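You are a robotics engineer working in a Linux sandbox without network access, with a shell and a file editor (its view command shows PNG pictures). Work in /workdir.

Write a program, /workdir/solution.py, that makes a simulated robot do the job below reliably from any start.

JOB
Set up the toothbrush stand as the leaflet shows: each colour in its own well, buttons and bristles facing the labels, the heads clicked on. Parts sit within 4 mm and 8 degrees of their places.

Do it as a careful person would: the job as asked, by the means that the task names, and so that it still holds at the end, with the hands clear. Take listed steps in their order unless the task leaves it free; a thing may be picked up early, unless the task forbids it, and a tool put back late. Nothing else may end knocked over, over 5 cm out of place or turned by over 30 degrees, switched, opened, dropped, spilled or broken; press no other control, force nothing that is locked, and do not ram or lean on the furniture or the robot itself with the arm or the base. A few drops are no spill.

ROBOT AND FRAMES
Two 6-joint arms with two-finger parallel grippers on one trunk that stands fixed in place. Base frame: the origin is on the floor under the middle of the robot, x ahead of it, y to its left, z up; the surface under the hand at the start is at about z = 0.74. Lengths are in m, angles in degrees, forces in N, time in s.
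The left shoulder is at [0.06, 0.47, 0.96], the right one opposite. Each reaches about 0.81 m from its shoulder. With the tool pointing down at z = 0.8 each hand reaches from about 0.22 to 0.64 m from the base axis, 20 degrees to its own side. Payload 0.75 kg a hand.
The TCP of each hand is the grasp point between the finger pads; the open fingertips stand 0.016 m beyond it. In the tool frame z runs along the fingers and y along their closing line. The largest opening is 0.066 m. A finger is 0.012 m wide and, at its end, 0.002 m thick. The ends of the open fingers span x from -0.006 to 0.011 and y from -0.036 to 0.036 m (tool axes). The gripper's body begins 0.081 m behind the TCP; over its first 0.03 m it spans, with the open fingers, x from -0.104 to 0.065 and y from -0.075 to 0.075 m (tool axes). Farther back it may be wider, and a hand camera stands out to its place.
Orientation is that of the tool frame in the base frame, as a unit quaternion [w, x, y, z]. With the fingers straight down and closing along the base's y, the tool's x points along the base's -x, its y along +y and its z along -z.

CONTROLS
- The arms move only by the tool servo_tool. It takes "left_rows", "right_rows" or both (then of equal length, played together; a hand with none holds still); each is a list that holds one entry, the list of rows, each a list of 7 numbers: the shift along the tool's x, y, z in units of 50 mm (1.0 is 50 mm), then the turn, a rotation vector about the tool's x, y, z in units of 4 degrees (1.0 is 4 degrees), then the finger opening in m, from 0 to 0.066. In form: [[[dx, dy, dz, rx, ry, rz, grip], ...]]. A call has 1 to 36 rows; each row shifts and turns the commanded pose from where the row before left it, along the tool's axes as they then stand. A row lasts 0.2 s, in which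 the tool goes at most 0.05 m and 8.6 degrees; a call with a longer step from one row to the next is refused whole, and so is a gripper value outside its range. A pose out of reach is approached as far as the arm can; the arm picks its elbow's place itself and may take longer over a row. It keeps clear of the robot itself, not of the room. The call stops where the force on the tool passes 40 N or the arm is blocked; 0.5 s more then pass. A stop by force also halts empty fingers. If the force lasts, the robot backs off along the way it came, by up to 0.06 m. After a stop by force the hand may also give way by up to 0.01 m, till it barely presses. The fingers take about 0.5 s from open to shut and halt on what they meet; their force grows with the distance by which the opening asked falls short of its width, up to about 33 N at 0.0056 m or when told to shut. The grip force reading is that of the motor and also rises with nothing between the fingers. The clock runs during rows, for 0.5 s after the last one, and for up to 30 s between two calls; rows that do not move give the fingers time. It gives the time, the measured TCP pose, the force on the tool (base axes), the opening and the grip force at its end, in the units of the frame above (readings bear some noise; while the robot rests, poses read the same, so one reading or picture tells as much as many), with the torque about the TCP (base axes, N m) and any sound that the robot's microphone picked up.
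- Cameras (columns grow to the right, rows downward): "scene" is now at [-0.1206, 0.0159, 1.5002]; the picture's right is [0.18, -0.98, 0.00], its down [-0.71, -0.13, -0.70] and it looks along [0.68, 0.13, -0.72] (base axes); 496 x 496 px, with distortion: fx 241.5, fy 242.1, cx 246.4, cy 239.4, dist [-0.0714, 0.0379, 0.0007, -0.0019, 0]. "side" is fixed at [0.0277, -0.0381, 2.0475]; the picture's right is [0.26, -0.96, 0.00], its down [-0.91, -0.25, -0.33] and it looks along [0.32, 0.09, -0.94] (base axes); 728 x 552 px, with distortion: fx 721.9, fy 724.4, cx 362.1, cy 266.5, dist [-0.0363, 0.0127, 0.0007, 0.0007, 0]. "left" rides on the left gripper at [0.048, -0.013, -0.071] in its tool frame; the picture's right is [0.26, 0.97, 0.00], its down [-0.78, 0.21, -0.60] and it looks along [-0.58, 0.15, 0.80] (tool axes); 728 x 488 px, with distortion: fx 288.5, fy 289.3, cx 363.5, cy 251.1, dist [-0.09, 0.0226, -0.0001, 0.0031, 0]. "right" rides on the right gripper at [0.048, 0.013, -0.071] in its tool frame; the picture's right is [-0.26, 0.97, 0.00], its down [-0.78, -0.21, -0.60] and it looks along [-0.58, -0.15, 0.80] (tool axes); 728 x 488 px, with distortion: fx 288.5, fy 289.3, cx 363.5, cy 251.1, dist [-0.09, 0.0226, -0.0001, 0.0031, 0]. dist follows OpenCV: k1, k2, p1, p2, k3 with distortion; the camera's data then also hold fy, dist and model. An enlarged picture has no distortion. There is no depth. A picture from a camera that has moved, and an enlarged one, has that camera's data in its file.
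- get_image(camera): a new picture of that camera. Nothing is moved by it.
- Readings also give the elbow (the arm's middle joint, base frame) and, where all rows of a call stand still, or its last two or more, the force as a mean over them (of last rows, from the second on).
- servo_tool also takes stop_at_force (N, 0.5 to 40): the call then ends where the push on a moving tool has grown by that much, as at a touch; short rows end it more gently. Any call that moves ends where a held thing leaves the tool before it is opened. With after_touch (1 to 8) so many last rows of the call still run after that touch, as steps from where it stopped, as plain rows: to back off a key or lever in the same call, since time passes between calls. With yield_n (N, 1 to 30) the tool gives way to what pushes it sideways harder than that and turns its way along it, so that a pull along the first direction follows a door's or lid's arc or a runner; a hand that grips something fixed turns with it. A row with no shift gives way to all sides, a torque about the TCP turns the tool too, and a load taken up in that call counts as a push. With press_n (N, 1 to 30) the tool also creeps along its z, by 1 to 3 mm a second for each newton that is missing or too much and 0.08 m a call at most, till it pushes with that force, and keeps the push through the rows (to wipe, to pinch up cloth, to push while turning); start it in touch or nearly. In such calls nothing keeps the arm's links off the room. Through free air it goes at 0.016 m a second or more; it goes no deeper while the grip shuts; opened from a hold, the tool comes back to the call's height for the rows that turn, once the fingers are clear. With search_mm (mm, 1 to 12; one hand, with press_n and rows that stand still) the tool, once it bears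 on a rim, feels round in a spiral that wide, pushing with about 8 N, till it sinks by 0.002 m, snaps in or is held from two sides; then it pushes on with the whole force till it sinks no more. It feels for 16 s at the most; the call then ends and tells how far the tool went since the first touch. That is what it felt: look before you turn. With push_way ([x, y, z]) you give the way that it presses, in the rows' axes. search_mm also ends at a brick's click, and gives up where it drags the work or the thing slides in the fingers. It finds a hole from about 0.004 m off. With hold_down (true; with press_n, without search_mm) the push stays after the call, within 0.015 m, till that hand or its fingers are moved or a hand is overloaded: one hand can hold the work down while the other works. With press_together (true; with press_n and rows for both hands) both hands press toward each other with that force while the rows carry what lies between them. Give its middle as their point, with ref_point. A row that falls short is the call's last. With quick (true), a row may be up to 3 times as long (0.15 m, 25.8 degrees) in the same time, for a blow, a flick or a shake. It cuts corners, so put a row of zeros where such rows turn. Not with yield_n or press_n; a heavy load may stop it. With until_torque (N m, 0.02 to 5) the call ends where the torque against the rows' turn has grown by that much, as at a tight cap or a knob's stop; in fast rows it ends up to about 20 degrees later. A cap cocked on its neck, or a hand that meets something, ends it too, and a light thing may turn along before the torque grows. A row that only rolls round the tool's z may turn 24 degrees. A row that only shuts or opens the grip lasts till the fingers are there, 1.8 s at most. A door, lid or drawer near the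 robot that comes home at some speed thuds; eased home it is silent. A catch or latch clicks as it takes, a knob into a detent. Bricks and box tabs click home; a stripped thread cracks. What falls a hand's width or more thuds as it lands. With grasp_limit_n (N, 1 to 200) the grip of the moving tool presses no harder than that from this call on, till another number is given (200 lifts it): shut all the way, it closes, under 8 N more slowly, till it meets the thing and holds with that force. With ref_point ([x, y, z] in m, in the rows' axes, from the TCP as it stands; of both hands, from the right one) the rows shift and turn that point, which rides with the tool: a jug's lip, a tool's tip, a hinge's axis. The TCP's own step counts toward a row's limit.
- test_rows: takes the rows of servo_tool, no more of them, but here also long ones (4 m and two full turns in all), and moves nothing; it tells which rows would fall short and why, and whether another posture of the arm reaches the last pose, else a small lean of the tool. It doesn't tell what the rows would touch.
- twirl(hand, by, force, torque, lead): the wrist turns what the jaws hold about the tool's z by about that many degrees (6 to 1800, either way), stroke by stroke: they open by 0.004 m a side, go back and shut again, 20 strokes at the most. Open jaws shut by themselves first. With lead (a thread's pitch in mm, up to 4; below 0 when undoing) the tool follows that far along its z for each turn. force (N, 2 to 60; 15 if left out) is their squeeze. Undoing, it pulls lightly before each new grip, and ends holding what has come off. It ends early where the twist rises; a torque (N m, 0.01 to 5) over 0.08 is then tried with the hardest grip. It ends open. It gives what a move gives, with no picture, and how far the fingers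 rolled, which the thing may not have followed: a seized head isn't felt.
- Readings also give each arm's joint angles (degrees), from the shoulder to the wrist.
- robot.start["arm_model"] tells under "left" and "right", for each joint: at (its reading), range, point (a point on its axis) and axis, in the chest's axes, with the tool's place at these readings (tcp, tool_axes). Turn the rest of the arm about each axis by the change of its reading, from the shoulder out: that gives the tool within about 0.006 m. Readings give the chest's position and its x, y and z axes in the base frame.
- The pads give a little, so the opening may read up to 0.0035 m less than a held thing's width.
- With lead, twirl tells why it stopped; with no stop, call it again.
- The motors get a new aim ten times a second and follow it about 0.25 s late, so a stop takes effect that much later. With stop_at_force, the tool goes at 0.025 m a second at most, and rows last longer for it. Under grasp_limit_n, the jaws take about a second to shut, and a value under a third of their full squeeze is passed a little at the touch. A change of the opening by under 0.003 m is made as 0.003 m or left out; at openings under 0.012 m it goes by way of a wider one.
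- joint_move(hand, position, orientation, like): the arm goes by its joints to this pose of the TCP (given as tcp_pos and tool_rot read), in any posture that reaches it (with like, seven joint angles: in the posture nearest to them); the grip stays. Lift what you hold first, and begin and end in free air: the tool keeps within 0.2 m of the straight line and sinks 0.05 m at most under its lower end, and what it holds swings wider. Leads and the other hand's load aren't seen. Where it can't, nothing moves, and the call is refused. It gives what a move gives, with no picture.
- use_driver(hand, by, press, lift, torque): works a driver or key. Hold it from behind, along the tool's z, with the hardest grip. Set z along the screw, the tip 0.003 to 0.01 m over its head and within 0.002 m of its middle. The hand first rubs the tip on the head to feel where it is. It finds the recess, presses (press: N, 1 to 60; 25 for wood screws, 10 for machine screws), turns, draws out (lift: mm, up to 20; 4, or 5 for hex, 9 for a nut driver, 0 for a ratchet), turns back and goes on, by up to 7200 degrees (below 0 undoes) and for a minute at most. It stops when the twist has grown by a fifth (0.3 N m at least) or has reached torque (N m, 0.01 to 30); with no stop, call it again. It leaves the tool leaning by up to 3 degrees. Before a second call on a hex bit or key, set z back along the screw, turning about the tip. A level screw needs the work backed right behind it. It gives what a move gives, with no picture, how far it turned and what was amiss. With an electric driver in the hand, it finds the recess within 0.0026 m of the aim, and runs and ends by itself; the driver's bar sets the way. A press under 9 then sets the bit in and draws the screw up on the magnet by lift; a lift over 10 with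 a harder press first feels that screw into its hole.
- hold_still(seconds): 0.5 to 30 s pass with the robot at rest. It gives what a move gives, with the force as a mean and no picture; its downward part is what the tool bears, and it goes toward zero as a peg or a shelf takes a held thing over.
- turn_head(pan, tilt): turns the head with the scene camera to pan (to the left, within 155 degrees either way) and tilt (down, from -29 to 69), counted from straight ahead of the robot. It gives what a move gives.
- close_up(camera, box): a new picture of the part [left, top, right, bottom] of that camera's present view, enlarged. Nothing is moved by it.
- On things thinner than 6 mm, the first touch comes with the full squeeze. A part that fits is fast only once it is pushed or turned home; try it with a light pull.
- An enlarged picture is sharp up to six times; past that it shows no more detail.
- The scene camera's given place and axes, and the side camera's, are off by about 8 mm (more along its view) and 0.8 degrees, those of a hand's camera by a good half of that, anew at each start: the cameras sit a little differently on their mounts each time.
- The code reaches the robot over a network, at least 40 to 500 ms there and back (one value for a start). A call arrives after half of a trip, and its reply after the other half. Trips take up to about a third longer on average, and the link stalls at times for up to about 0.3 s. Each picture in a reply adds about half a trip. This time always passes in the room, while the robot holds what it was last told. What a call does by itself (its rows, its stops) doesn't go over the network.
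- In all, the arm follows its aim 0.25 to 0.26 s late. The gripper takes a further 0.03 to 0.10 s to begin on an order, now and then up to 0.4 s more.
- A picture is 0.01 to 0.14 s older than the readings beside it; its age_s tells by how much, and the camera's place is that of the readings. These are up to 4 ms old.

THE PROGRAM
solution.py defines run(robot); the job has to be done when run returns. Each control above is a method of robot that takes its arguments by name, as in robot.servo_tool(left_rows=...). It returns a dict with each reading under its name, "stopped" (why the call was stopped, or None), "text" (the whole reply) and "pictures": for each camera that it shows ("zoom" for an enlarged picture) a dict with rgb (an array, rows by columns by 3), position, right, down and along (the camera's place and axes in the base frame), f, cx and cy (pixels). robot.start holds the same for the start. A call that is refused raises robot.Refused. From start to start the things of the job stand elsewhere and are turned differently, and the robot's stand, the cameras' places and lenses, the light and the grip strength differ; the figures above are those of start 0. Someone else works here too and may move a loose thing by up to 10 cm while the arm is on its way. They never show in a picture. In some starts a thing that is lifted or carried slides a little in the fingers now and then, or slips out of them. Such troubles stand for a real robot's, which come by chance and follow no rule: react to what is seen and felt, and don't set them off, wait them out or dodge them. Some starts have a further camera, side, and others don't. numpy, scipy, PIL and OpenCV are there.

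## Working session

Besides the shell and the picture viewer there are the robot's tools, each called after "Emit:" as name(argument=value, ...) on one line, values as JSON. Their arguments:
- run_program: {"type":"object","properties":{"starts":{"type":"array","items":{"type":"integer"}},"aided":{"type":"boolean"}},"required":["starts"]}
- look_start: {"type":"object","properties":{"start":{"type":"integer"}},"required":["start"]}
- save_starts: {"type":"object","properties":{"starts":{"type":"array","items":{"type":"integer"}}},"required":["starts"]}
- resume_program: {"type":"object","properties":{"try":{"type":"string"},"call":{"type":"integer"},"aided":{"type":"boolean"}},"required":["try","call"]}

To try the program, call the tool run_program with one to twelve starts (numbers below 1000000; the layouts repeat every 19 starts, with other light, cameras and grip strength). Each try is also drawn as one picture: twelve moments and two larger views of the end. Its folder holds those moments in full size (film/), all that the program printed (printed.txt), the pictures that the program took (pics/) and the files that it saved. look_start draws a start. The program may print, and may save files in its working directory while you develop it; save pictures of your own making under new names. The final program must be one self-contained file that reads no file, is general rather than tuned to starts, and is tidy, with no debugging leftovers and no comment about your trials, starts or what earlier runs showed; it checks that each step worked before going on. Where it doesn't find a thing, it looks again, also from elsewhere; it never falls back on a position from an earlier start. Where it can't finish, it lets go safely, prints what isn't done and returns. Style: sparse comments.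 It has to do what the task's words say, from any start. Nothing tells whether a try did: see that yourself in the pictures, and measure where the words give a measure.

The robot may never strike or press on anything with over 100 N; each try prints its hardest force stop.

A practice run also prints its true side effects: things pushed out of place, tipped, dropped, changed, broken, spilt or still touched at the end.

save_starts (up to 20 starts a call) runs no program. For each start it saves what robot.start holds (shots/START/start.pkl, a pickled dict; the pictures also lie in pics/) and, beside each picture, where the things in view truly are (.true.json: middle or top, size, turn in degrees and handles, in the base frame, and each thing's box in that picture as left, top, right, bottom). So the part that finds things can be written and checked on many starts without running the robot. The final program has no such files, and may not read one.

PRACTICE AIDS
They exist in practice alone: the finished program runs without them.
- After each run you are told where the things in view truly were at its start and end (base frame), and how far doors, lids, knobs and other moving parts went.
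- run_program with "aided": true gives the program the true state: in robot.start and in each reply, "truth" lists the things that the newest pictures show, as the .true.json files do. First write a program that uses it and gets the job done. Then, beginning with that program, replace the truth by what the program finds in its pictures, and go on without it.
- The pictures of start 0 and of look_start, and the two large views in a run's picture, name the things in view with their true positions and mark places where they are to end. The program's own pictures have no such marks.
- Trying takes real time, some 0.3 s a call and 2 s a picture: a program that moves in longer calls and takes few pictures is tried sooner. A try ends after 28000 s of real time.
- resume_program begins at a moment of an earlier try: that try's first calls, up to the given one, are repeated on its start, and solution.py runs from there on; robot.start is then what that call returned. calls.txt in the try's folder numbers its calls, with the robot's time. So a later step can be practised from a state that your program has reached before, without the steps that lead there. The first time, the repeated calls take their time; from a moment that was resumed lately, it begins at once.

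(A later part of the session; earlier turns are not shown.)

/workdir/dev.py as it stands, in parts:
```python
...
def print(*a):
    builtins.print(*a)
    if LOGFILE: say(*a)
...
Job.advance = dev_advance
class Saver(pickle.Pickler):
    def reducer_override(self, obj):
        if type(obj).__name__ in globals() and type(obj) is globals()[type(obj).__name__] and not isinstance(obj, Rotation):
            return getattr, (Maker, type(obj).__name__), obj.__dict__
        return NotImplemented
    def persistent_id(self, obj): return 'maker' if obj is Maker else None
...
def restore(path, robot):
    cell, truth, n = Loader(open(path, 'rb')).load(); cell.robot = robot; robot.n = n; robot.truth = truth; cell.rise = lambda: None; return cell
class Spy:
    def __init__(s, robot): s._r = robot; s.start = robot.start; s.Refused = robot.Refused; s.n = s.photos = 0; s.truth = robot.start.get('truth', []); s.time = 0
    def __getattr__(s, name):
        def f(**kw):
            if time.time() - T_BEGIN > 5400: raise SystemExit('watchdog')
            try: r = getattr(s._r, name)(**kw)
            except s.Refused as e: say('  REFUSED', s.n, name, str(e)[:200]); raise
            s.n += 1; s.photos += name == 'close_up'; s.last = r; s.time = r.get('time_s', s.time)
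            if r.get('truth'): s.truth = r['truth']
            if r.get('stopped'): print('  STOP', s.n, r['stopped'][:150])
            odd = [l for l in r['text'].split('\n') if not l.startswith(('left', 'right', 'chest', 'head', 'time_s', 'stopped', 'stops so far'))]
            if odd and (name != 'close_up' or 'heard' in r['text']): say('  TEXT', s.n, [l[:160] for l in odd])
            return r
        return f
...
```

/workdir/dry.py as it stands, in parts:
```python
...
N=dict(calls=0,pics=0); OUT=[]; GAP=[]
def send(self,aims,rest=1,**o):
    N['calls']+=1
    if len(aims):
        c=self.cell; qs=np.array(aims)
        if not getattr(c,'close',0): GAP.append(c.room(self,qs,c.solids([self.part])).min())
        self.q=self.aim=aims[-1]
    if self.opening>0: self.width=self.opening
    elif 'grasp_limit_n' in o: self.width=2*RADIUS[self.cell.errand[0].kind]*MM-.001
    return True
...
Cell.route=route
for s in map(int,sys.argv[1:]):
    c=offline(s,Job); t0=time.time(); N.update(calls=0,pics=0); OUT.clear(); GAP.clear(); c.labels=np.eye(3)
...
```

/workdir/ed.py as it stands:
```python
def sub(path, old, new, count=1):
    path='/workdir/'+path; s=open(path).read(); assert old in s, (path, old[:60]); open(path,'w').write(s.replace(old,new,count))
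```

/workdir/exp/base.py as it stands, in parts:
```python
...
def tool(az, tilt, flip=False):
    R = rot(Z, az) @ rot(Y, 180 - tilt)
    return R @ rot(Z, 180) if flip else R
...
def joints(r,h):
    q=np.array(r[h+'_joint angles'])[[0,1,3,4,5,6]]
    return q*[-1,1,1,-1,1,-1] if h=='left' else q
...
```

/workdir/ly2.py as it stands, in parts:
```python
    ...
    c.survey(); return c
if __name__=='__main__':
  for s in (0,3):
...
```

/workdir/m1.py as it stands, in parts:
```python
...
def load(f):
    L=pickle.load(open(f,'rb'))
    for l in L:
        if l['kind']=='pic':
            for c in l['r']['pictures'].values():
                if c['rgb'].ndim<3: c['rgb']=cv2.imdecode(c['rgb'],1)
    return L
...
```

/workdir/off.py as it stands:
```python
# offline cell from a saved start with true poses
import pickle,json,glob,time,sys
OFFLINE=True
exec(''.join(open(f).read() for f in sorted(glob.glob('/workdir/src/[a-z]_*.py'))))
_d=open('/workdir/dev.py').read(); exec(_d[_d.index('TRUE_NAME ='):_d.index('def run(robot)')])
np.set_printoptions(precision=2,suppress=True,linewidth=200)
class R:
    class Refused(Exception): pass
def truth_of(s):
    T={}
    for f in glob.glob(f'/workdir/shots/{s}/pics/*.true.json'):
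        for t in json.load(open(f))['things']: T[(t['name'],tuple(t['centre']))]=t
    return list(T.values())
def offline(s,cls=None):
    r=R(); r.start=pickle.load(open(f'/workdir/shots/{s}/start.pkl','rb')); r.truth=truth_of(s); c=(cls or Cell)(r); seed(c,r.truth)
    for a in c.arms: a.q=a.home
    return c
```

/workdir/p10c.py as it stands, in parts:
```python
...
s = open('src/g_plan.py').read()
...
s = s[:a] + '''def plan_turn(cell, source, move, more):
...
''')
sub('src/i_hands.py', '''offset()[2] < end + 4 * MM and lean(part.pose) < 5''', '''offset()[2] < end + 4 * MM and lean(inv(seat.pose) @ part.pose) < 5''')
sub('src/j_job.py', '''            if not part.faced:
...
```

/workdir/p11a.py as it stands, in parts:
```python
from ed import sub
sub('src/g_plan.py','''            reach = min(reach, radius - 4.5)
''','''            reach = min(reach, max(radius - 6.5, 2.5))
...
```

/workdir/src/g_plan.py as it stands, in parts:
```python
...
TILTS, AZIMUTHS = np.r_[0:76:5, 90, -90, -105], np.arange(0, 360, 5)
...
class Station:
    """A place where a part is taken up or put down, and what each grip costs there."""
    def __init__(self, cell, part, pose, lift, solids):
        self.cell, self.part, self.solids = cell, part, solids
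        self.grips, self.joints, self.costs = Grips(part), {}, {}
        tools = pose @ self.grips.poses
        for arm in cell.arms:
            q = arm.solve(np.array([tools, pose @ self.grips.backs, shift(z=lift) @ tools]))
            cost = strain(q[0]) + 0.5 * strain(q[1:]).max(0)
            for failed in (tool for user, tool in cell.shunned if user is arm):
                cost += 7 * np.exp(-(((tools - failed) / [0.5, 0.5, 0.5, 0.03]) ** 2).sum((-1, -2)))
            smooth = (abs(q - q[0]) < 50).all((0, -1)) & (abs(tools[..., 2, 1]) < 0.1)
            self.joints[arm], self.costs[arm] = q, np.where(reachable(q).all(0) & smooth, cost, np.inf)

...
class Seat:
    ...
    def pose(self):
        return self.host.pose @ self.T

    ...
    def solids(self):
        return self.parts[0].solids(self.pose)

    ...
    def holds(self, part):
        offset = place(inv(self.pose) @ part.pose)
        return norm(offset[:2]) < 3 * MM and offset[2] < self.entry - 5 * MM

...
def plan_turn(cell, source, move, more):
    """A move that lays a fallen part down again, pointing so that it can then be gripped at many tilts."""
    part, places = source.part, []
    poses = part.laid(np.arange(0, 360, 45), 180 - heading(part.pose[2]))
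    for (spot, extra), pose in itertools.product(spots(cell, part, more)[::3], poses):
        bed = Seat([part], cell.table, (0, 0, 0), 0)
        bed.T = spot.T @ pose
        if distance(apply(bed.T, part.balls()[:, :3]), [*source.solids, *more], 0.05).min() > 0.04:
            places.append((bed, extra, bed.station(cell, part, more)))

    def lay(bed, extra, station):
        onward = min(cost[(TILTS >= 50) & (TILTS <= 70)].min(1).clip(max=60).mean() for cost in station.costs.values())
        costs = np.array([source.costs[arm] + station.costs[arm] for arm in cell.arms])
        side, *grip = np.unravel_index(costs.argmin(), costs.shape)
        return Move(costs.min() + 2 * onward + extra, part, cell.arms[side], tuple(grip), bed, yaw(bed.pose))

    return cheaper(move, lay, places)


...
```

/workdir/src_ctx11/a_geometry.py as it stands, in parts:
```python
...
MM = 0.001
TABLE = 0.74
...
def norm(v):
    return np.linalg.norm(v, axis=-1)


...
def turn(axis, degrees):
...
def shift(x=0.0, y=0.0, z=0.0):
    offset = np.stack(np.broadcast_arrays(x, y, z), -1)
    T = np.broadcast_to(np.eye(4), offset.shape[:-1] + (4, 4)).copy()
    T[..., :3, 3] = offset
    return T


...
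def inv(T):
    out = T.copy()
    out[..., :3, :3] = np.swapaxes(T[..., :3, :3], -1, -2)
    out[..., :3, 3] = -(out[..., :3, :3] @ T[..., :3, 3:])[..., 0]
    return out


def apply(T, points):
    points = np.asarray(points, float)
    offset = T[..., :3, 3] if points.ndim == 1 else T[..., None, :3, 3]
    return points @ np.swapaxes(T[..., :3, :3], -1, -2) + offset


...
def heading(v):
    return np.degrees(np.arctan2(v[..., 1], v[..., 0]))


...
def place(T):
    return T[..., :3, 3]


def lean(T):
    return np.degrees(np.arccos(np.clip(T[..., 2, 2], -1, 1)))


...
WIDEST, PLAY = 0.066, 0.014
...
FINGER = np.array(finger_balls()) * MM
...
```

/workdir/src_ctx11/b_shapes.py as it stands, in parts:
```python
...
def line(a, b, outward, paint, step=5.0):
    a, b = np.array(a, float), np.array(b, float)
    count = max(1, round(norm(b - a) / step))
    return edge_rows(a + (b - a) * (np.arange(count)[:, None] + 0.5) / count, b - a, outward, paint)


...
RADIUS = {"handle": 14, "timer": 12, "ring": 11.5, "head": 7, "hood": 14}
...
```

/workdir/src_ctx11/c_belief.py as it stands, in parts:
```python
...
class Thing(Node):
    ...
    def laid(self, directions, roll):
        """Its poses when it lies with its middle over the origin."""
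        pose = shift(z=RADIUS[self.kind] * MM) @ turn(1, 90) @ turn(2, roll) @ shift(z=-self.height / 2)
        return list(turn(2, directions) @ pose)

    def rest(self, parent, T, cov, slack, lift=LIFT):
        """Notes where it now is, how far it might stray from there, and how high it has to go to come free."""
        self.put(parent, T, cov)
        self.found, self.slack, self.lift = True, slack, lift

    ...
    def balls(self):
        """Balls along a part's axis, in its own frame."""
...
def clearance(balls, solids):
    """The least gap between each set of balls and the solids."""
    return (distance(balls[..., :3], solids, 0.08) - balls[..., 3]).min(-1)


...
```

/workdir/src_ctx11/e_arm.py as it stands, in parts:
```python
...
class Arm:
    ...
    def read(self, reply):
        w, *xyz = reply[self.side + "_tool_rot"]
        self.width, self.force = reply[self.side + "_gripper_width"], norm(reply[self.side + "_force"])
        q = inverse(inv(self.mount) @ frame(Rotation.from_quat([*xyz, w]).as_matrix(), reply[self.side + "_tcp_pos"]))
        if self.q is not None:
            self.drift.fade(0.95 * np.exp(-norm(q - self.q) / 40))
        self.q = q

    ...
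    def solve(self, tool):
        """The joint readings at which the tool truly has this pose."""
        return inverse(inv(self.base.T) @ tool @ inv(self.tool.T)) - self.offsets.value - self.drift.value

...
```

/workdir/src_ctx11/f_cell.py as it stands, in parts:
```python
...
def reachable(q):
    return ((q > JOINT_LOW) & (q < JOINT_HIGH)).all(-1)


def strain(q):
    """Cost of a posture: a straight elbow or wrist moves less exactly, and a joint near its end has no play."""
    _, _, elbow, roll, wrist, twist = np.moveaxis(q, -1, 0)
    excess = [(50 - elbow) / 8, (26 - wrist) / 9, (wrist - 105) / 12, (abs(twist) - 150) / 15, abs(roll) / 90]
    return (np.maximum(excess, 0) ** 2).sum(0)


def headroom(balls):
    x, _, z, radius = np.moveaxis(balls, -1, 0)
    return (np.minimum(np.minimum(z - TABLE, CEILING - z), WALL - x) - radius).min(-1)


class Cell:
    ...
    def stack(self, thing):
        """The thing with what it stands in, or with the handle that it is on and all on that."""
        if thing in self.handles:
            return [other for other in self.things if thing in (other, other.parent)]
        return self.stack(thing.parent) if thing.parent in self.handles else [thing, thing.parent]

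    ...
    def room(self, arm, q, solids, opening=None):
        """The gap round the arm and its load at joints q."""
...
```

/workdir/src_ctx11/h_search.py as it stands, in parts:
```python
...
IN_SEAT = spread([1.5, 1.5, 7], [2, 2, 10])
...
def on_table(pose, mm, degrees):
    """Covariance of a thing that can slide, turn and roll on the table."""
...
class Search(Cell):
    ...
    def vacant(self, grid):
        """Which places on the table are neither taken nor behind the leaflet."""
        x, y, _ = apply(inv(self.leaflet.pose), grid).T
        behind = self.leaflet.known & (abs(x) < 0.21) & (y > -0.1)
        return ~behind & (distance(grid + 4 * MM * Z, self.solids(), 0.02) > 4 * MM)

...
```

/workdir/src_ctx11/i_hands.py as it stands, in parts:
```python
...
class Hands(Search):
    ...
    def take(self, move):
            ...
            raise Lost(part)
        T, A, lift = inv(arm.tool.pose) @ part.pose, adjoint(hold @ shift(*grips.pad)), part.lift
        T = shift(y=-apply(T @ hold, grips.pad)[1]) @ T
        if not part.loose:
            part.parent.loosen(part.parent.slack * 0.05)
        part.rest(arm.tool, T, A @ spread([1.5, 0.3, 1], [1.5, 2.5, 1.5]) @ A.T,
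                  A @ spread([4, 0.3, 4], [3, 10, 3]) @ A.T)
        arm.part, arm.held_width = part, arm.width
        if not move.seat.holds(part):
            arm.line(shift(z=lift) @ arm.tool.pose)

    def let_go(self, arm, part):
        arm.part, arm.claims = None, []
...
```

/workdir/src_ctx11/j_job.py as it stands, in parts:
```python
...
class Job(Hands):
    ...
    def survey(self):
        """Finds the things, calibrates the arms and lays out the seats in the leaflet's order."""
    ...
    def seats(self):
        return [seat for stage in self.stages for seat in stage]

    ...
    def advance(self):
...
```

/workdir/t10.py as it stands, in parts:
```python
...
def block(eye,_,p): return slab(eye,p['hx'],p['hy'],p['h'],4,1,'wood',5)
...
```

```bash
cd /workdir && cat > p11b.py <<'E'
from ed import sub
sub('src/g_plan.py','''            cost = strain(q[0]) + 0.5 * strain(q[1:]).max(0)
''','''            cost = strain(q[0]) + 0.5 * strain(q[1:]).max(0) + (roll / 0.07) ** 2
''')
sub('src/g_plan.py','''        tools = pose @ self.grips.poses
''','''        tools = pose @ self.grips.poses
        roll = abs(tools[..., 2, 1])
''')
sub('src/g_plan.py','''(abs(tools[..., 2, 1]) < 0.1)''','''(roll < 0.1)''')
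sub('src/g_plan.py','''180 - heading(part.pose[2]))''','''180 - 5 * round(heading(part.pose[2]) / 5))''')
sub('src/i_hands.py','''        if not move.seat.holds(part):
            arm.line(shift(z=lift) @ arm.tool.pose)
''','''        if not move.seat.holds(part):
            lifted = shift(z=lift + np.arange(7) * 0.02) @ arm.tool.pose
            arm.line(lifted[np.argmax(clearance(arm.balls(arm.solve(lifted), part=part), solids) > -2 * MM)])
''')
E
python3 p11b.py; awk 'length>120' src/*.py
echo "RESUME = '/workdir/runs/033_start111/state0364.pkl'" > resume.py; ./build.sh dev.py resume.py; python3 dry.py 0 & python3 dry.py 7; wait
```

```text
2302 solution.py
not in truth leaflet
Done.
7 time l t30 c0|hand l t25 c0|hand l t20 c0|hand l t15 c0|ring l t15 c0|ring l t20 c0|ring l t30 c1|head l t40 c3|head r t35 c6 via[0.32 0.14]|head l t30 c0|head r t35 c6 via[0.36 0.14]|head l t40 c0|hood l t45 c1|hood l t35 c0|hood l t35 c0 {'calls': 525, 'pics': 135} gap 10.8 cpu 63
Done.
0 time r t25 c0|hand l t20 c0|hand l t20 c0|hand l t20 c0|ring l t15 c0|ring l t15 c0|ring l t15 c0|head l t30 c0|head r t45 c1|head r t35 c1|hood r t35 c0|hood l t40 c1|hood r t70 c5 {'calls': 477, 'pics': 121} gap 10.8 cpu 83
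```

```bash
cd /workdir && cat > p11c.py <<'E'
from ed import sub
sub('src/i_hands.py','''            arm.line(lifted[np.argmax(clearance(arm.balls(arm.solve(lifted), part=part), solids) > -2 * MM)])
''','''            q = arm.solve(lifted)
            arm.line(lifted[np.argmax(reachable(q) & (clearance(arm.balls(q, part=part), solids) > -2 * MM))])
''')
E
python3 p11c.py; grep -n "def inverse" -A32 src/a_geometry.py; ./build.sh dev.py resume.py
```

```text
144:def inverse(T):
145-    """Joint angles for a tool pose; the elbow comes out straight where it is out of reach."""
146-    wrist = T[..., :3, 3] - HAND * T[..., :3, 2]
147-    upper, crook = norm(UPPER_ARM), np.arctan2(UPPER_ARM[0], UPPER_ARM[2])
148-    bend = np.arccos(np.clip((norm(wrist) ** 2 - upper ** 2 - FOREARM ** 2) / (2 * upper * FOREARM), -1, 1))
149-    rise = np.arctan2(norm(wrist[..., :2]), wrist[..., 2])
150-    rise = rise - np.arctan2(FOREARM * np.sin(bend), upper + FOREARM * np.cos(bend))
151-    waist, shoulder, elbow = heading(wrist), np.degrees(rise - crook), np.degrees(bend + crook)
152-    M = inv(turn(2, waist) @ turn(1, shoulder + elbow)) @ T
153-    twist = np.degrees(np.arctan2(M[..., 2, 1], -M[..., 2, 0]))
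154-    return np.stack([waist, shoulder, elbow, heading(M[..., :3, 2]), lean(M), twist], -1)
155-
156-
157-def blend(a, b, share):
158-    """Postures between two, in which the tool swings round the vertical rather than tumbling."""
159-    q = a + share[:, None] * (b - a)
160-    tools = forward(np.array([a, b]))[-1]
161-    azimuth = heading(tools[:, :3, 1]) - 90
162-    swing, level = wrap(azimuth - [a[0], b[0]]), turn(2, -azimuth) @ tools
163-    T = turn(2, q[:, 0] + swing[0] + share * (swing[1] - swing[0])) @ level[0]
164-    T[:, :3, :3] = T[:, :3, :3] @ Rotation.from_rotvec(share[:, None] * log(inv(level[0]) @ level[1])[3:]).as_matrix()
165-    T[:, :3, 3] = place(forward(q)[3]) + HAND * T[:, :3, 2]
166-    return inverse(T)
167-
168-
169-def twists(frames):
170-    """Each joint's motion per radian, as columns (velocity at the origin, turn)."""
171-    axes = np.array([T[:3, axis] for T, axis in zip(frames, JOINT_AXES)])
172-    return np.c_[np.cross([T[:3, 3] for T in frames[:6]], axes), axes].T
173-
174-
175-def finger_balls():
176-    """Balls (x, y, z, radius in mm) that fill the finger on the +y side of a shut gripper."""
2303 solution.py
```

Emit:
resume_program(try="033_start111", call=364, aided=true)

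```text
start 111: the program ran to its end; ended at 2090 s after 860 calls; force stops 2, the hardest at 48 N; side effects: none; picture: runs/034_start111/film.png
truly, at the start (base frame, m): toothbrush stand middle [0.489, -0.099, 0.753], turned 122.0 degrees; pink brush handle middle [0.553, 0.226, 0.831], turned -105.0 degrees; pink ring middle [0.421, 0.373, 0.744], turned 133.0 degrees; brush hood middle [0.465, 0.14, 0.785], turned -87.0 degrees; blue brush handle middle [0.511, 0.341, 0.831], turned -133.0 degrees; blue ring middle [0.363, 0.336, 0.744], turned 97.0 degrees; brush hood middle [0.527, 0.13, 0.785], turned 87.0 degrees; green brush handle middle [0.382, 0.19, 0.831], turned -48.0 degrees; green ring middle [0.347, 0.49, 0.744], turned 172.0 degrees; brush hood middle [0.33, -0.18, 0.785], turned 18.0 degrees; sand timer middle [0.451, 0.199, 0.781], turned -47.0 degrees; brush head middle [0.262, -0.016, 0.786], turned -82.0 degrees; brush head middle [0.269, -0.06, 0.786], turned -82.0 degrees; brush head middle [0.275, -0.105, 0.786], turned -82.0 degrees; peg block middle [0.27, -0.06, 0.75], turned -82.0 degrees; toothbrush stand leaflet middle [0.707, 0.084, 0.873], turned -91.0 degrees
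truly, at the end (base frame, m): toothbrush stand middle [0.489, -0.099, 0.753], turned 122.0 degrees; pink brush handle middle [0.527, -0.167, 0.837], turned 122.0 degrees; pink ring middle [0.528, -0.167, 0.9], turned -164.0 degrees; brush hood middle [0.528, -0.166, 0.941], turned -53.0 degrees; blue brush handle middle [0.5, -0.123, 0.837], turned 122.0 degrees; blue ring middle [0.499, -0.123, 0.9], turned -146.0 degrees; brush hood middle [0.472, -0.079, 0.941], turned 142.0 degrees; green brush handle middle [0.472, -0.079, 0.837], turned 120.0 degrees; green ring middle [0.472, -0.079, 0.9], turned 14.0 degrees; brush hood middle [0.499, -0.122, 0.941], turned 130.0 degrees; sand timer middle [0.444, -0.035, 0.791], turned -59.0 degrees; brush head middle [0.528, -0.166, 0.941], turned 123.0 degrees; brush head middle [0.5, -0.123, 0.941], turned 122.0 degrees; brush head middle [0.472, -0.079, 0.941], turned 122.0 degrees
checkpoint failed Can't get local object 'restore.<locals>.<lambda>'
checkpoint failed Can't get local object 'restore.<locals>.<lambda>'
checkpoint failed Can't get local object 'restore.<locals>.<lambda>'
checkpoint failed Can't get local object 'restore.<locals>.<lambda>'
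checkpoint failed Can't get local object 'restore.<locals>.<lambda>'
checkpoint failed Can't get local object 'restore.<locals>.<lambda>'
checkpoint failed Can't get local object 'restore.<locals>.<lambda>'
checkpoint failed Can't get local object 'restore.<locals>.<lambda>'
checkpoint failed Can't get local object 'restore.<locals>.<lambda>'
checkpoint failed Can't get local object 'restore.<locals>.<lambda>'
checkpoint failed Can't get local object 'restore.<locals>.<lambda>'
checkpoint failed Can't get local object 'restore.<locals>.<lambda>'
checkpoint failed Can't get local object 'restore.<locals>.<lambda>'
checkpoint failed Can't get local object 'restore.<locals>.<lambda>'
Done.
real 1164 cpu 116 calls 1224 pics 147 sim 2090
```

```bash
cd /workdir && ls runs/034_start111 | grep -v "^o" ; grep -n "STOP\|TEXT\|Setback\|TAKE\|PUT" runs/034_start111/log.txt | cut -c1-220 | head -70; grep -n -v "servo_tool$\|joint_move$\|close_up$\|hold_still$" runs/034_start111/calls.txt | head; python3 - <<'E'
import pickle,numpy as np
T=pickle.load(open('runs/034_start111/trace.pkl','rb'))
T.sort(key=lambda r:-np.linalg.norm(r['force']))
for r in T[:8]: print(r['n'],r['t'],r['side'],r['by'],r['force'],r['part'])
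E
```

```text
calls.txt
film
film.png
log.txt
pics
printed.txt
solution.py
state0364.pkl
state0450.pkl
state0522.pkl
state0551.pkl
state0603.pkl
state0666.pkl
state0734.pkl
state0779.pkl
state0839.pkl
state0893.pkl
state0949.pkl
state1009.pkl
state1073.pkl
state1139.pkl
trace.pkl
8:TAKE green handle right tilt 20 cost 0.0 call 385 t 740   
40:  PUT green handle [ 0.1 -0.2  0.3 -0.1 -0.1 -1.7] askew -1.8  true[-1.3 -6.   0.3 -0.2] 
47:TAKE blue handle left tilt 55 cost 3.5 call 463 t 872   
67:  PUT blue handle [ 0.   0.1  0.  -0.2 -0.1  7.8] askew 5.9  true[-0.9 -6.5 -0.  -0.5] 
71:TAKE blue handle right tilt 15 cost 0.1 call 525 t 987   
83:  PUT blue handle [ 0.4 -0.   0.4 -0.   0.1 -1. ] askew 0.9  true[-2.4 -6.7  0.3  0.5] 
85:TAKE pink ring left tilt 15 cost 5.0 call 554 t 1044 RELAY  
102:  PUT pink ring [-1.3  1.1 -0.  -0.   0.   0. ]   true[ 1.9 -4.3 -0.  -0. ] 
104:TAKE pink ring right tilt 15 cost 0.0 call 608 t 1132   
137:  PUT pink ring [ 0.1 -0.4  0.   0.1  0.1  0.6]   true[-2.6 -7.3  0.3 -0. ] 
139:TAKE green ring left tilt 40 cost 1.1 call 671 t 1224   
169:  PUT green ring [-0.4  0.1 -0.  -0.  -0.  -0. ]   true[-1.2 -6.2  0.2 -0. ] 
171:TAKE blue ring left tilt 15 cost 5.0 call 739 t 1321 RELAY  
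187:  PUT blue ring [-0.7 -0.6 -0.  -0.  -0.  -0.2]   true[ 1.7 -4.6 -0.  -0. ] 
189:TAKE blue ring right tilt 15 cost 0.0 call 784 t 1396   
221:  PUT blue ring [-0.6  0.2  0.2 -0.1 -0.1 -0.4]   true[-2.2 -6.2  0.6 -0. ] 
223:TAKE head right tilt 25 cost 2.9 call 844 t 1480   
248:  TEXT 886 ['heard: snap']
256:  PUT head [ 0.1  0.  -0.  -0.   0.1 -1.4] askew -0.5  true[-1.2 -5.7  0.3 -0.8] click
258:TAKE head right tilt 35 cost 1.9 call 898 t 1575   
281:  TEXT 942 ['heard: snap']
289:  PUT head [-0.2 -0.1  0.2  0.  -0.1 -1.2] askew 0.0  true[-1.6 -7.4  0.3 -1.2] click
291:TAKE head right tilt 20 cost 3.2 call 954 t 1669   
322:  TEXT 1002 ['heard: snap']
330:  PUT head [-0.4 -0.1 -0.1 -0.3 -0.2  1.3] askew -0.5  true[-0.1 -6.   0.1 -0.8] click
332:TAKE hood right tilt 40 cost 0.5 call 1014 t 1779   
368:  PUT hood [ 0.9 -0.1 -0.3  0.2  0.1  0.9]   true[-1.6 -6.7  0.2 -0. ] 
370:TAKE hood right tilt 50 cost 1.6 call 1078 t 1876   
404:  PUT hood [0.8 0.  0.2 0.1 0.2 0.4]   true[-2.2 -7.1  0.4  0. ] 
406:TAKE hood left tilt 50 cost 1.1 call 1144 t 1978   
450:  PUT hood [ 0.2 -0.3  0.4  0.4  0.2  0.2]   true[-1.6 -5.9  0.6 -0. ] 
1171 2027.4 left ['send', 'follow', 'line', 'f', 'glide'] [21.9, -29.8, 7.7] hood
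1185 2041.8 left ['send', 'follow', 'line', 'f', 'glide'] [20.6, -28.7, 7.2] hood
488 917.8 left ['send', 'follow', 'line', 'f', 'glide'] [-21.4, 28.5, -1.4] blue handle
1187 2043.5 left ['jump', 'creep', 'f', 'insert', 'dev_insert'] [19.5, -28.8, 7.7] hood
1159 2009.1 left ['send', 'follow', '<genexpr>', 'travel', 'insert'] [-19.1, 27.1, -12.1] hood
1172 2028.3 left ['jump', 'creep', 'f', 'insert', 'dev_insert'] [20.0, -28.2, 6.7] hood
1186 2042.7 left ['jump', 'creep', 'f', 'insert', 'dev_insert'] [20.3, -27.8, 7.1] hood
717 1292.3 left ['send', 'follow', 'line', 'f', 'glide'] [20.2, -28.7, 0.2] green ring
```

```bash
cd /workdir && head -12 runs/034_start111/log.txt | cut -c1-200; sed -n '335,372p' runs/034_start111/calls.txt | tr '\n' ';'; ls runs/034_start111/film; head -5 runs/034_start111/printed.txt
```

```text
checkpoint failed Can't get local object 'restore.<locals>.<lambda>'
    f 1 scene green handle: q0.96 n154 at [279.3  93.6 740. ] lean 0 true[   1.3   -4.4   -0.  -153. ] 4s
    m 4 right green handle: q0.99 s2 n123 d0.3 true[   1.4   -4.1   -0.  -153. ]
    front 4 green handle [-162.     0.6    0.6]
    m 5 left green handle: q0.93 s1 n123 d0.1 true[   1.3   -4.1    0.  -153. ]
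    front 5 green handle [150.   12.7  12.7]
    m 5 left green handle: q0.94 s0 n149 d0.0 true[ 1.3 -4.   0.  -1.2]
TAKE green handle right tilt 20 cost 0.0 call 385 t 740   
    m 6 right green handle: q0.95 s3 n150 d0.0 true[ 1.3 -4.   0.  -1.2]
    m 7 right green handle: q0.96 s2 n150 d0.0 true[ 1.2 -4.  -0.  -1.2]
    front 7 green handle [108.    3.8   3.8]
    width 0.0268
335 623.7 s close_up;336 625.4 s servo_tool;337 628.0 s servo_tool;338 629.0 s servo_tool;339 630.0 s servo_tool;340 631.0 s servo_tool;341 632.4 s servo_tool;342 634.2 s servo_tool;343 636.9 s servo_tool;344 638.3 s servo_tool;345 645.0 s servo_tool;346 645.8 s joint_move;347 645.9 s close_up;348 646.3 s close_up;349 646.5 s close_up;350 646.6 s close_up;351 663.3 s servo_tool;352 665.5 s servo_tool;353 666.4 s joint_move;354 667.5 s hold_still;355 667.6 s close_up;356 669.9 s servo_tool;357 671.0 s joint_move;358 672.1 s hold_still;359 672.2 s close_up;360 673.9 s servo_tool;361 676.0 s servo_tool;362 677.4 s servo_tool;363 679.2 s servo_tool;364 681.0 s servo_tool;365 689.5 s servo_tool;366 690.9 s servo_tool;367 692.0 s joint_move;368 692.1 s close_up;369 692.5 s close_up;370 692.6 s close_up;371 692.8 s close_up;372 705.6 s servo_tool;00_0s.png
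01_71s.png
02_135s.png
03_197s.png
04_314s.png
05_492s.png
06_755s.png
07_986s.png
08_1231s.png
09_1437s.png
10_1770s.png
11_2090s.png
checkpoint failed Can't get local object 'restore.<locals>.<lambda>'
checkpoint failed Can't get local object 'restore.<locals>.<lambda>'
checkpoint failed Can't get local object 'restore.<locals>.<lambda>'
checkpoint failed Can't get local object 'restore.<locals>.<lambda>'
checkpoint failed Can't get local object 'restore.<locals>.<lambda>'
```

View /workdir/runs/034_start111/film.png

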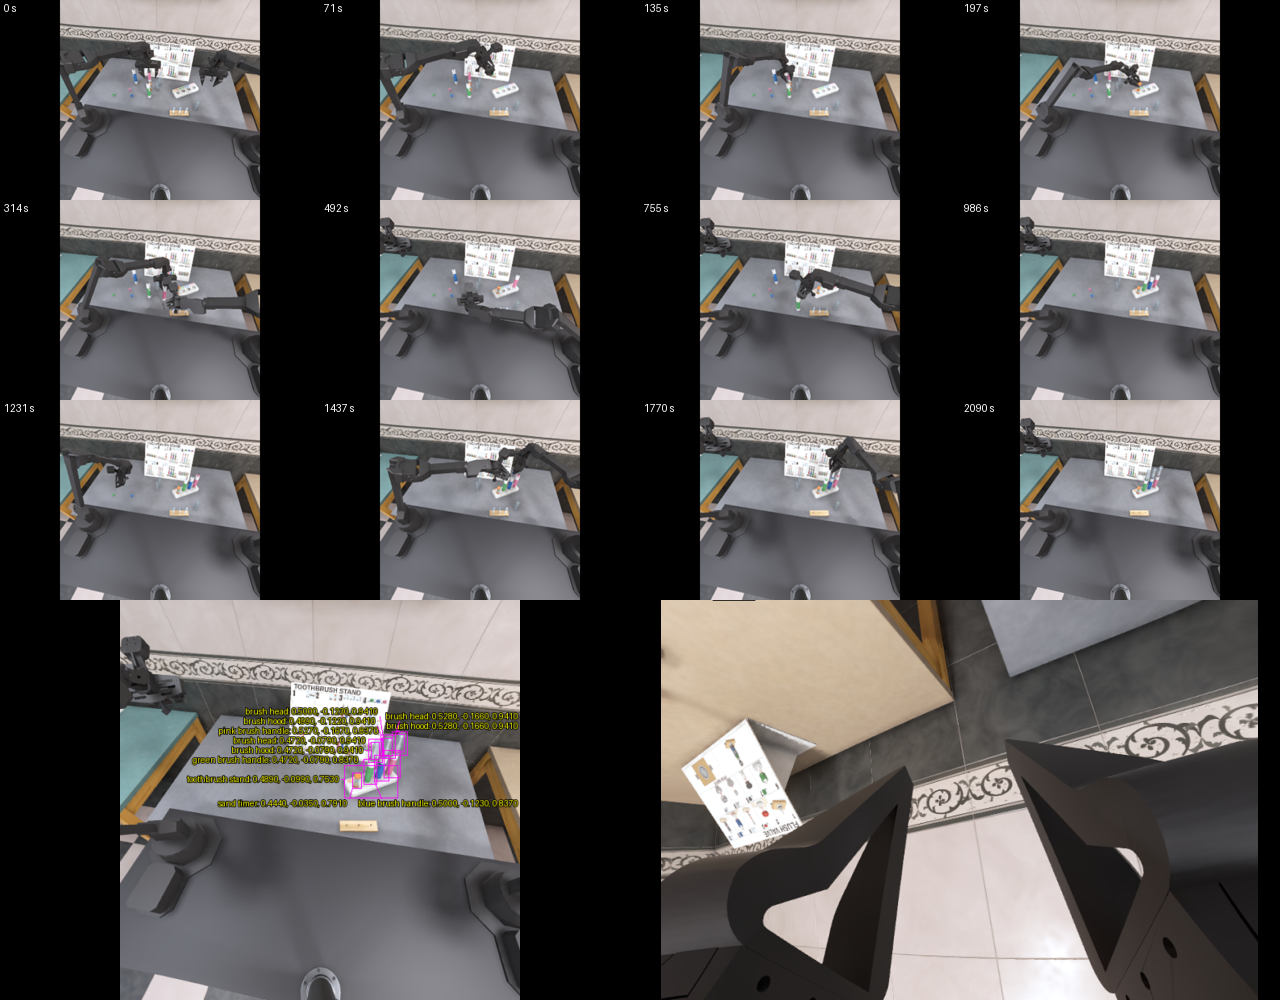

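```bash
cd /workdir && cat > dry2.py <<'E'
exec(open('dry.py').read().split("for s in map")[0])
exec(_d[_d.index('class Saver'):_d.index('class Spy')])
def send(self,aims,rest=1,**o):
    N['calls']+=1
    if len(aims):
        c=self.cell; qs=np.array(aims)
        if not getattr(c,'close',0): GAP.append(c.room(self,qs,c.solids([self.part])).min())
        self.q=self.aim=aims[-1]
    if self.opening>0: self.width=self.opening
    elif 'grasp_limit_n' in o: self.width=2*RADIUS[self.cell.errand[0].kind]*MM-.001
    return True
_put2=Hands.put
def put2(s,m):
    _put2(s,m)
    if lean(m.seat.pose)>45: OUT[-1]+=' TURN'
Hands.put=put2
def prepared(s):
    c=offline(s,Job); c.labels=np.eye(3)
    if not c.leaflet.known: c.leaflet.rest(c.table,shift(.78,.1,.74)@turn(2,-90),0,0)
    for k,t in enumerate(c.rings):
        if not t.known: t.rest(c.table,shift(.3+.04*k,.6,.74),0,IN_SEAT)
    for a in c.arms: a.calibrated=True
    for h in c.heads: h.rest(c.block,inv(c.block.pose)@h.pose,0,IN_SEAT)
    c.survey(); return c
def drive(c,part,steps=14):
    notes=[]
    for _ in range(steps):
        try: c.advance()
        except Setback as e: notes.append(str(e)); OUT.append('!'+str(e))
        if any(s.part is part for s in c.seats()): return True
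    return False
def case(n):
    rng=np.random.default_rng(n); s=n%19; c=prepared(s)
    kind=rng.choice(['handle','timer','head','hood'],p=[.5,.15,.15,.2]); k={'timer':0,'handle':1,'head':3,'hood':4}[kind]
    def fill(seat):
        p=next(p for p in seat.parts if not isinstance(p.parent,Thing) or p.parent is c.block); p.rest(seat.host,seat.T,0,IN_SEAT); seat.part=p
    for st in c.stages[:k]:
        for seat in st: fill(seat)
    seat=c.stages[k][rng.integers(len(c.stages[k]))]
    for other in c.stages[k]:
        if other is not seat: fill(other)
    c.cleared=set(c.parts)
    p=next(p for p in seat.parts if not isinstance(p.parent,Thing) or p.parent is c.block)
    a,b=place(p.pose),place(seat.pose)
    for _ in range(200):
        xy=(a+(b-a)*max(0,rng.uniform(-.5,.9)))[:2]+rng.normal(0,.02,2); ang=rng.uniform(0,360)
        T=shift(*xy,TABLE)@p.laid(np.array([ang]),rng.choice([0,90,180,270]) if kind=='head' else rng.uniform(0,360))[0]@shift(z=p.height/2)
        balls=np.c_[apply(T,p.balls()[:,:3]),p.balls()[:,3]]
        if clearance(balls,c.solids([p]))>0 and c.vacant(balls[:,:3]*[1,1,0]+[0,0,TABLE+1]).all(): break
    p.rest(c.table,T,0,on_table(T,6,12)); p.fallen=p.strayed=True; p.faced=kind!='handle'
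    return c,p,f"{n} L{s} {kind} at {place(T@shift(z=p.height/2))[:2]} dir {ang:.0f} gap {clearance(balls,c.solids([p]))*1e3:.0f}"
if __name__=='__main__':
    for n in sys.argv[1:]:
        t0=time.time(); N.update(calls=0,pics=0); OUT.clear(); GAP.clear(); GAP.append(1)
        if n.endswith('pkl'):
            c=restore(n,R()); p=c.handles[2]; text=n
            T=shift(.302,.0919,.754)@turn(2,19)@turn(1,90); p.rest(c.table,T,0,on_table(T,6,12))
            for a in c.arms: a.q=a.home
        else: c,p,text=case(int(n))
        try: ok=drive(c,p,9)
        except Exception: ok=False; print(traceback.format_exc()[-1200:])
        print('OK  ' if ok else 'FAIL',text,'|'.join(OUT),'gap',round(min(GAP)*1e3,1),'cpu',round(time.time()-t0),flush=True)
E
export OMP_NUM_THREADS=1 OPENBLAS_NUM_THREADS=1; (timeout 550 python3 dry2.py runs/033_start111/state0364.pkl 0 1 2 3 > d2a.txt 2>&1 &  timeout 550 python3 dry2.py 4 5 6 7 8 > d2b.txt 2>&1; wait); cat d2a.txt d2b.txt | grep -v "not in truth" | cut -c1-420
```

```text
OK   runs/033_start111/state0364.pkl hand l t-105 c1 via[0.32 0.27] TURN|hand l t50 c6 via[0.28 0.1 ]|hand r t20 c0 gap 10.8 cpu 8
OK   0 L0 timer at [ 0.51 -0.05] dir 293 gap 46 time r t60 c6 gap 11.4 cpu 1
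OK   1 L1 timer at [0.33 0.14] dir 109 gap 28 time l t70 c5 gap 11.4 cpu 1
OK   2 L2 handle at [0.54 0.29] dir 125 gap 23 hand l t55 c7 via[0.36 0.34]|hand l t20 c0 gap 10.8 cpu 11
OK   3 L3 handle at [0.37 0.32] dir 156 gap 8 hand l t-90 c1 via[0.22 0.52] TURN|hand l t50 c6 via[0.4  0.38]|hand l t15 c0 gap 10.8 cpu 7
OK   4 L4 hood at [ 0.5  -0.33] dir 325 gap 66 hood r t55 c1 gap 13.0 cpu 1
OK   5 L5 hood at [ 0.56 -0.16] dir 235 gap 36 hood r t60 c6 via[ 0.28 -0.14]|hood l t25 c0 gap 10.8 cpu 3
OK   6 L6 timer at [0.29 0.12] dir 243 gap 54 time l t-90 c0 via[0.3  0.43] TURN|time l t50 c1 gap 11.4 cpu 8
OK   7 L7 timer at [0.39 0.14] dir 168 gap 44 time l t60 c7 gap 5.1 cpu 1
OK   8 L8 handle at [0.51 0.27] dir 141 gap 46 hand l t70 c14 via[0.28 0.1 ]|hand r t65 c5 gap 10.8 cpu 9
```

```bash
cd /workdir && export OMP_NUM_THREADS=1 OPENBLAS_NUM_THREADS=1; (timeout 570 python3 dry2.py $(seq 9 2 130) > d2a.txt 2>&1 &  timeout 570 python3 dry2.py $(seq 10 2 130) > d2b.txt 2>&1; wait); cat d2a.txt d2b.txt | grep -c "^OK"; cat d2a.txt d2b.txt | grep "^FAIL\|Error" | cut -c1-260;  cat d2a.txt d2b.txt | grep "^OK.*\!" | cut -c1-260
```

```text
58
FAIL 15 L15 head at [0.44 0.01] dir 351 gap 26 head l t-105 c24 via[0.46 0.45] TURN|head l t90 c24 via[0.41 0.46] TURN|head l t90 c24 via[0.41 0.46] TURN|head l t90 c24 via[0.41 0.46] TURN|head l t90 c24 via[0.41 0.46] TURN|head l t90 c24 via[0.41 0.46] TURN|h
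FAIL 21 L2 head at [0.57 0.02] dir 353 gap 8 !the head cannot be gripped|!the head cannot be gripped|!the head cannot be gripped|!the head cannot be gripped|!the head cannot be gripped|!the head cannot be gripped|!the head cannot be gripped|!the head cannot be
FAIL 27 L8 head at [ 0.44 -0.17] dir 109 gap 9 !the head cannot be gripped|!the head cannot be gripped|!the head cannot be gripped|!the head cannot be gripped|!the head cannot be gripped|!the head cannot be gripped|!the head cannot be gripped|!the head cannot 
FAIL 41 L3 hood at [0.5  0.14] dir 126 gap 2 !the hood cannot be gripped|!the hood cannot be gripped|!the hood cannot be gripped|!the hood cannot be gripped|!the hood cannot be gripped|!the hood cannot be gripped|!the hood cannot be gripped|!the hood cannot be
FAIL 47 L9 head at [0.48 0.05] dir 220 gap 27 head l t90 c27 via[0.45 0.46] TURN|head l t90 c24 via[0.45 0.46] TURN|head l t90 c24 via[0.45 0.46] TURN|head l t90 c24 via[0.45 0.46] TURN|head l t90 c24 via[0.45 0.46] TURN|head l t90 c24 via[0.45 0.46] TURN|head
FAIL 57 L0 head at [ 0.39 -0.16] dir 324 gap 19 head r t90 c25 via[ 0.42 -0.27] TURN|head r t90 c24 via[ 0.42 -0.27] TURN|head r t90 c24 via[ 0.42 -0.27] TURN|head r t90 c24 via[ 0.42 -0.27] TURN|head r t90 c24 via[ 0.42 -0.27] TURN|head r t90 c24 via[ 0.42 -0
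FAIL 10 L10 hood at [ 0.51 -0.04] dir 116 gap 16 !the hood cannot be gripped|!the hood cannot be gripped|!the hood cannot be gripped|!the hood cannot be gripped|!the hood cannot be gripped|!the hood cannot be gripped|!the hood cannot be gripped|!the hood canno
FAIL 22 L3 handle at [0.62 0.38] dir 356 gap 66 !the blue handle cannot be gripped|!the blue handle cannot be gripped|!the blue handle cannot be gripped|!the blue handle cannot be gripped|!the blue handle cannot be gripped|!the blue handle cannot be gripped|!t
FAIL 24 L5 handle at [0.55 0.23] dir 329 gap 1 ring l t15 c5 via[ 0.36 -0.06]|!the green handle cannot be gripped|!the green handle cannot be gripped|!the green handle cannot be gripped|!the green handle cannot be gripped|!the green handle cannot be gripped|!t
FAIL 40 L2 head at [0.57 0.02] dir 332 gap 18 !the head cannot be gripped|!the head cannot be gripped|!the head cannot be gripped|!the head cannot be gripped|!the head cannot be gripped|!the head cannot be gripped|!the head cannot be gripped|!the head cannot b
FAIL 56 L18 head at [0.32 0.08] dir 103 gap 2 hood l t30 c5 via[0.48 0.34]|!the head cannot be gripped|!the head cannot be gripped|!the head cannot be gripped|!the head cannot be gripped|!the head cannot be gripped|!the head cannot be gripped|!the head cannot 
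FAIL 60 L3 handle at [0.43 0.31] dir 198 gap 10 !the blue handle cannot be gripped|!the blue handle cannot be gripped|!the blue handle cannot be gripped|!the blue handle cannot be gripped|!the blue handle cannot be gripped|!the blue handle cannot be gripped|!t
FAIL 80 L4 head at [ 0.5  -0.07] dir 352 gap 23 head r t-105 c29 via[ 0.32 -0.3 ] TURN|head r t90 c24 via[ 0.26 -0.33] TURN|head r t75 c24 via[ 0.26 -0.33] TURN|head r t75 c24 via[ 0.26 -0.33] TURN|head r t75 c24 via[ 0.26 -0.33] TURN|head r t75 c24 via[ 0.26 
FAIL 86 L10 timer at [ 0.61 -0.1 ] dir 133 gap 48 hood r t30 c5 via[ 0.28 -0.06]|!the timer cannot be gripped|!the timer cannot be gripped|!the timer cannot be gripped|!the timer cannot be gripped|!the timer cannot be gripped|!the timer cannot be gripped|!the 
OK   43 L5 head at [0.5  0.07] dir 162 gap 29 head l t55 c8 via[0.48 0.34]|!no way for the left arm|head l t0 c3 gap 12.7 cpu 25grep: warning: stray \ before !
```

```bash
cd /workdir && cat > tc4.py <<'E'
import sys; args=sys.argv[1:]
exec(open('dry2.py').read().split("if __name__")[0])
for n in args:
    c,p,text=case(int(n)); print(text)
    solids=c.solids(c.stack(p)); st=Station(c,p,p.pose,p.lift,solids)
    near=sorted(((clearance(np.c_[apply(p.pose,p.balls()[:,:3]),p.balls()[:,3]],t.solids()),t.name) for t in c.things if t is not p and t.known))[:2]
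    print('   near',[(round(d*1e3),nm) for d,nm in near])
    for arm in c.arms:
        cost=st.costs[arm]; row=[]
        for i,t in enumerate(TILTS):
            good=np.isfinite(cost[i])
            if not good.any(): continue
            at,back,up=st.joints[arm][:,i,good]
            b=arm.balls(np.array([at,(at+back)/2,back,(at+up)/2,up]),st.grips.width+PLAY)
            cl=clearance(b,solids).min(0); hb=headroom(b[...,2*len(FINGER):,:]).min(0); hf=headroom(b[0]); k=np.argmax(np.minimum(np.minimum(cl,hb)-.003,hf-.0007))
            if hb[k]>-.01: row.append(f"{t}:c{cost[i][good][k]:.0f} cl{cl[k]*1e3:.0f} hb{hb[k]*1e3:.0f} hf{hf[k]*1e3:.1f}")
        print('  ',arm.side,' | '.join(row))
E
python3 tc4.py 15 21 27 41 10 22 24 40 56 60 86 2>&1 | grep -v "not in truth"
```

```text
15 L15 head at [0.44 0.01] dir 351 gap 26
   near [(26, 'hood'), (73, 'block')]
   left 90:c2 cl5 hb83 hf3.8 | -90:c1 cl4 hb83 hf3.8 | -105:c0 cl17 hb71 hf2.3
   right 90:c3 cl7 hb84 hf2.5 | -90:c2 cl15 hb81 hf2.5 | -105:c0 cl29 hb71 hf2.3
21 L2 head at [0.57 0.02] dir 353 gap 8
   near [(8, 'block'), (35, 'stand')]
   left 
   right 
27 L8 head at [ 0.44 -0.17] dir 109 gap 9
   near [(9, 'block'), (73, 'blue handle')]
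   left 
   right 45:c2 cl-6 hb-3 hf-2.5 | 50:c2 cl-0 hb11 hf-0.8 | 55:c0 cl1 hb24 hf0.8 | 60:c2 cl1 hb36 hf-0.2 | 65:c2 cl1 hb48 hf0.2 | 70:c2 cl1 hb60 hf0.6 | 75:c2 cl1 hb71 hf1.0 | 90:c2 cl0 hb81 hf2.5 | -90:c2 cl-0 hb84 hf2.5 | -105:c2 cl-1 hb71 hf1.0
41 L3 hood at [0.5  0.14] dir 126 gap 2
   near [(2, 'stand'), (27, 'blue handle')]
   left 45:c4 cl-22 hb1 hf1.0 | 50:c4 cl-23 hb14 hf3.4 | 55:c4 cl-29 hb27 hf3.4 | 60:c2 cl-33 hb39 hf3.5 | 65:c0 cl-35 hb51 hf3.6 | 70:c0 cl-34 hb62 hf3.9 | 75:c0 cl-33 hb73 hf4.2 | 90:c1 cl-21 hb85 hf5.4 | -90:c0 cl-8 hb85 hf5.4
   right 
10 L10 hood at [ 0.51 -0.04] dir 116 gap 16
   near [(16, 'block'), (66, 'blue handle')]
   left 45:c4 cl-27 hb1 hf1.0 | 50:c2 cl-16 hb14 hf2.4 | 55:c1 cl-13 hb27 hf2.5 | 60:c1 cl-9 hb39 hf2.6 | 65:c1 cl-4 hb51 hf2.7
   right 
22 L3 handle at [0.62 0.38] dir 356 gap 66
   near [(66, 'block'), (66, 'blue ring')]
   left 
   right 
24 L5 handle at [0.55 0.23] dir 329 gap 1
   near [(1, 'stand'), (35, 'pink handle')]
   left 90:c5 cl-19 hb83 hf3.8
   right 
40 L2 head at [0.57 0.02] dir 332 gap 18
   near [(18, 'stand'), (19, 'block')]
   left 
   right 
56 L18 head at [0.32 0.08] dir 103 gap 2
   near [(2, 'stand'), (28, 'hood')]
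   left 45:c5 cl-12 hb-3 hf-2.5 | 50:c6 cl-12 hb11 hf-0.8 | 55:c4 cl-18 hb24 hf0.8 | 60:c3 cl-24 hb36 hf-0.2 | 65:c4 cl-17 hb48 hf0.2 | 70:c2 cl-19 hb60 hf0.6 | 75:c2 cl-17 hb71 hf1.0 | 90:c1 cl-20 hb83 hf3.8 | -90:c0 cl-21 hb83 hf3.8 | -105:c0 cl-18 hb71 hf2.3
   right 90:c3 cl-24 hb81 hf2.5 | -90:c2 cl-27 hb84 hf2.5 | -105:c0 cl-18 hb71 hf2.3
60 L3 handle at [0.43 0.31] dir 198 gap 10
   near [(10, 'stand'), (34, 'pink ring')]
   left 45:c3 cl-8 hb1 hf1.0 | 50:c2 cl-10 hb14 hf2.4 | 55:c2 cl-7 hb27 hf2.4 | 60:c2 cl-8 hb39 hf2.5 | 65:c2 cl-6 hb51 hf2.6 | 70:c2 cl-2 hb62 hf2.9 | 75:c1 cl-5 hb73 hf3.2 | 90:c1 cl-6 hb84 hf4.4 | -90:c1 cl-4 hb86 hf4.4 | -105:c1 cl-1 hb73 hf3.2
   right 
86 L10 timer at [ 0.61 -0.1 ] dir 133 gap 48
   near [(48, 'hood'), (68, 'block')]
   left 
   right 
```

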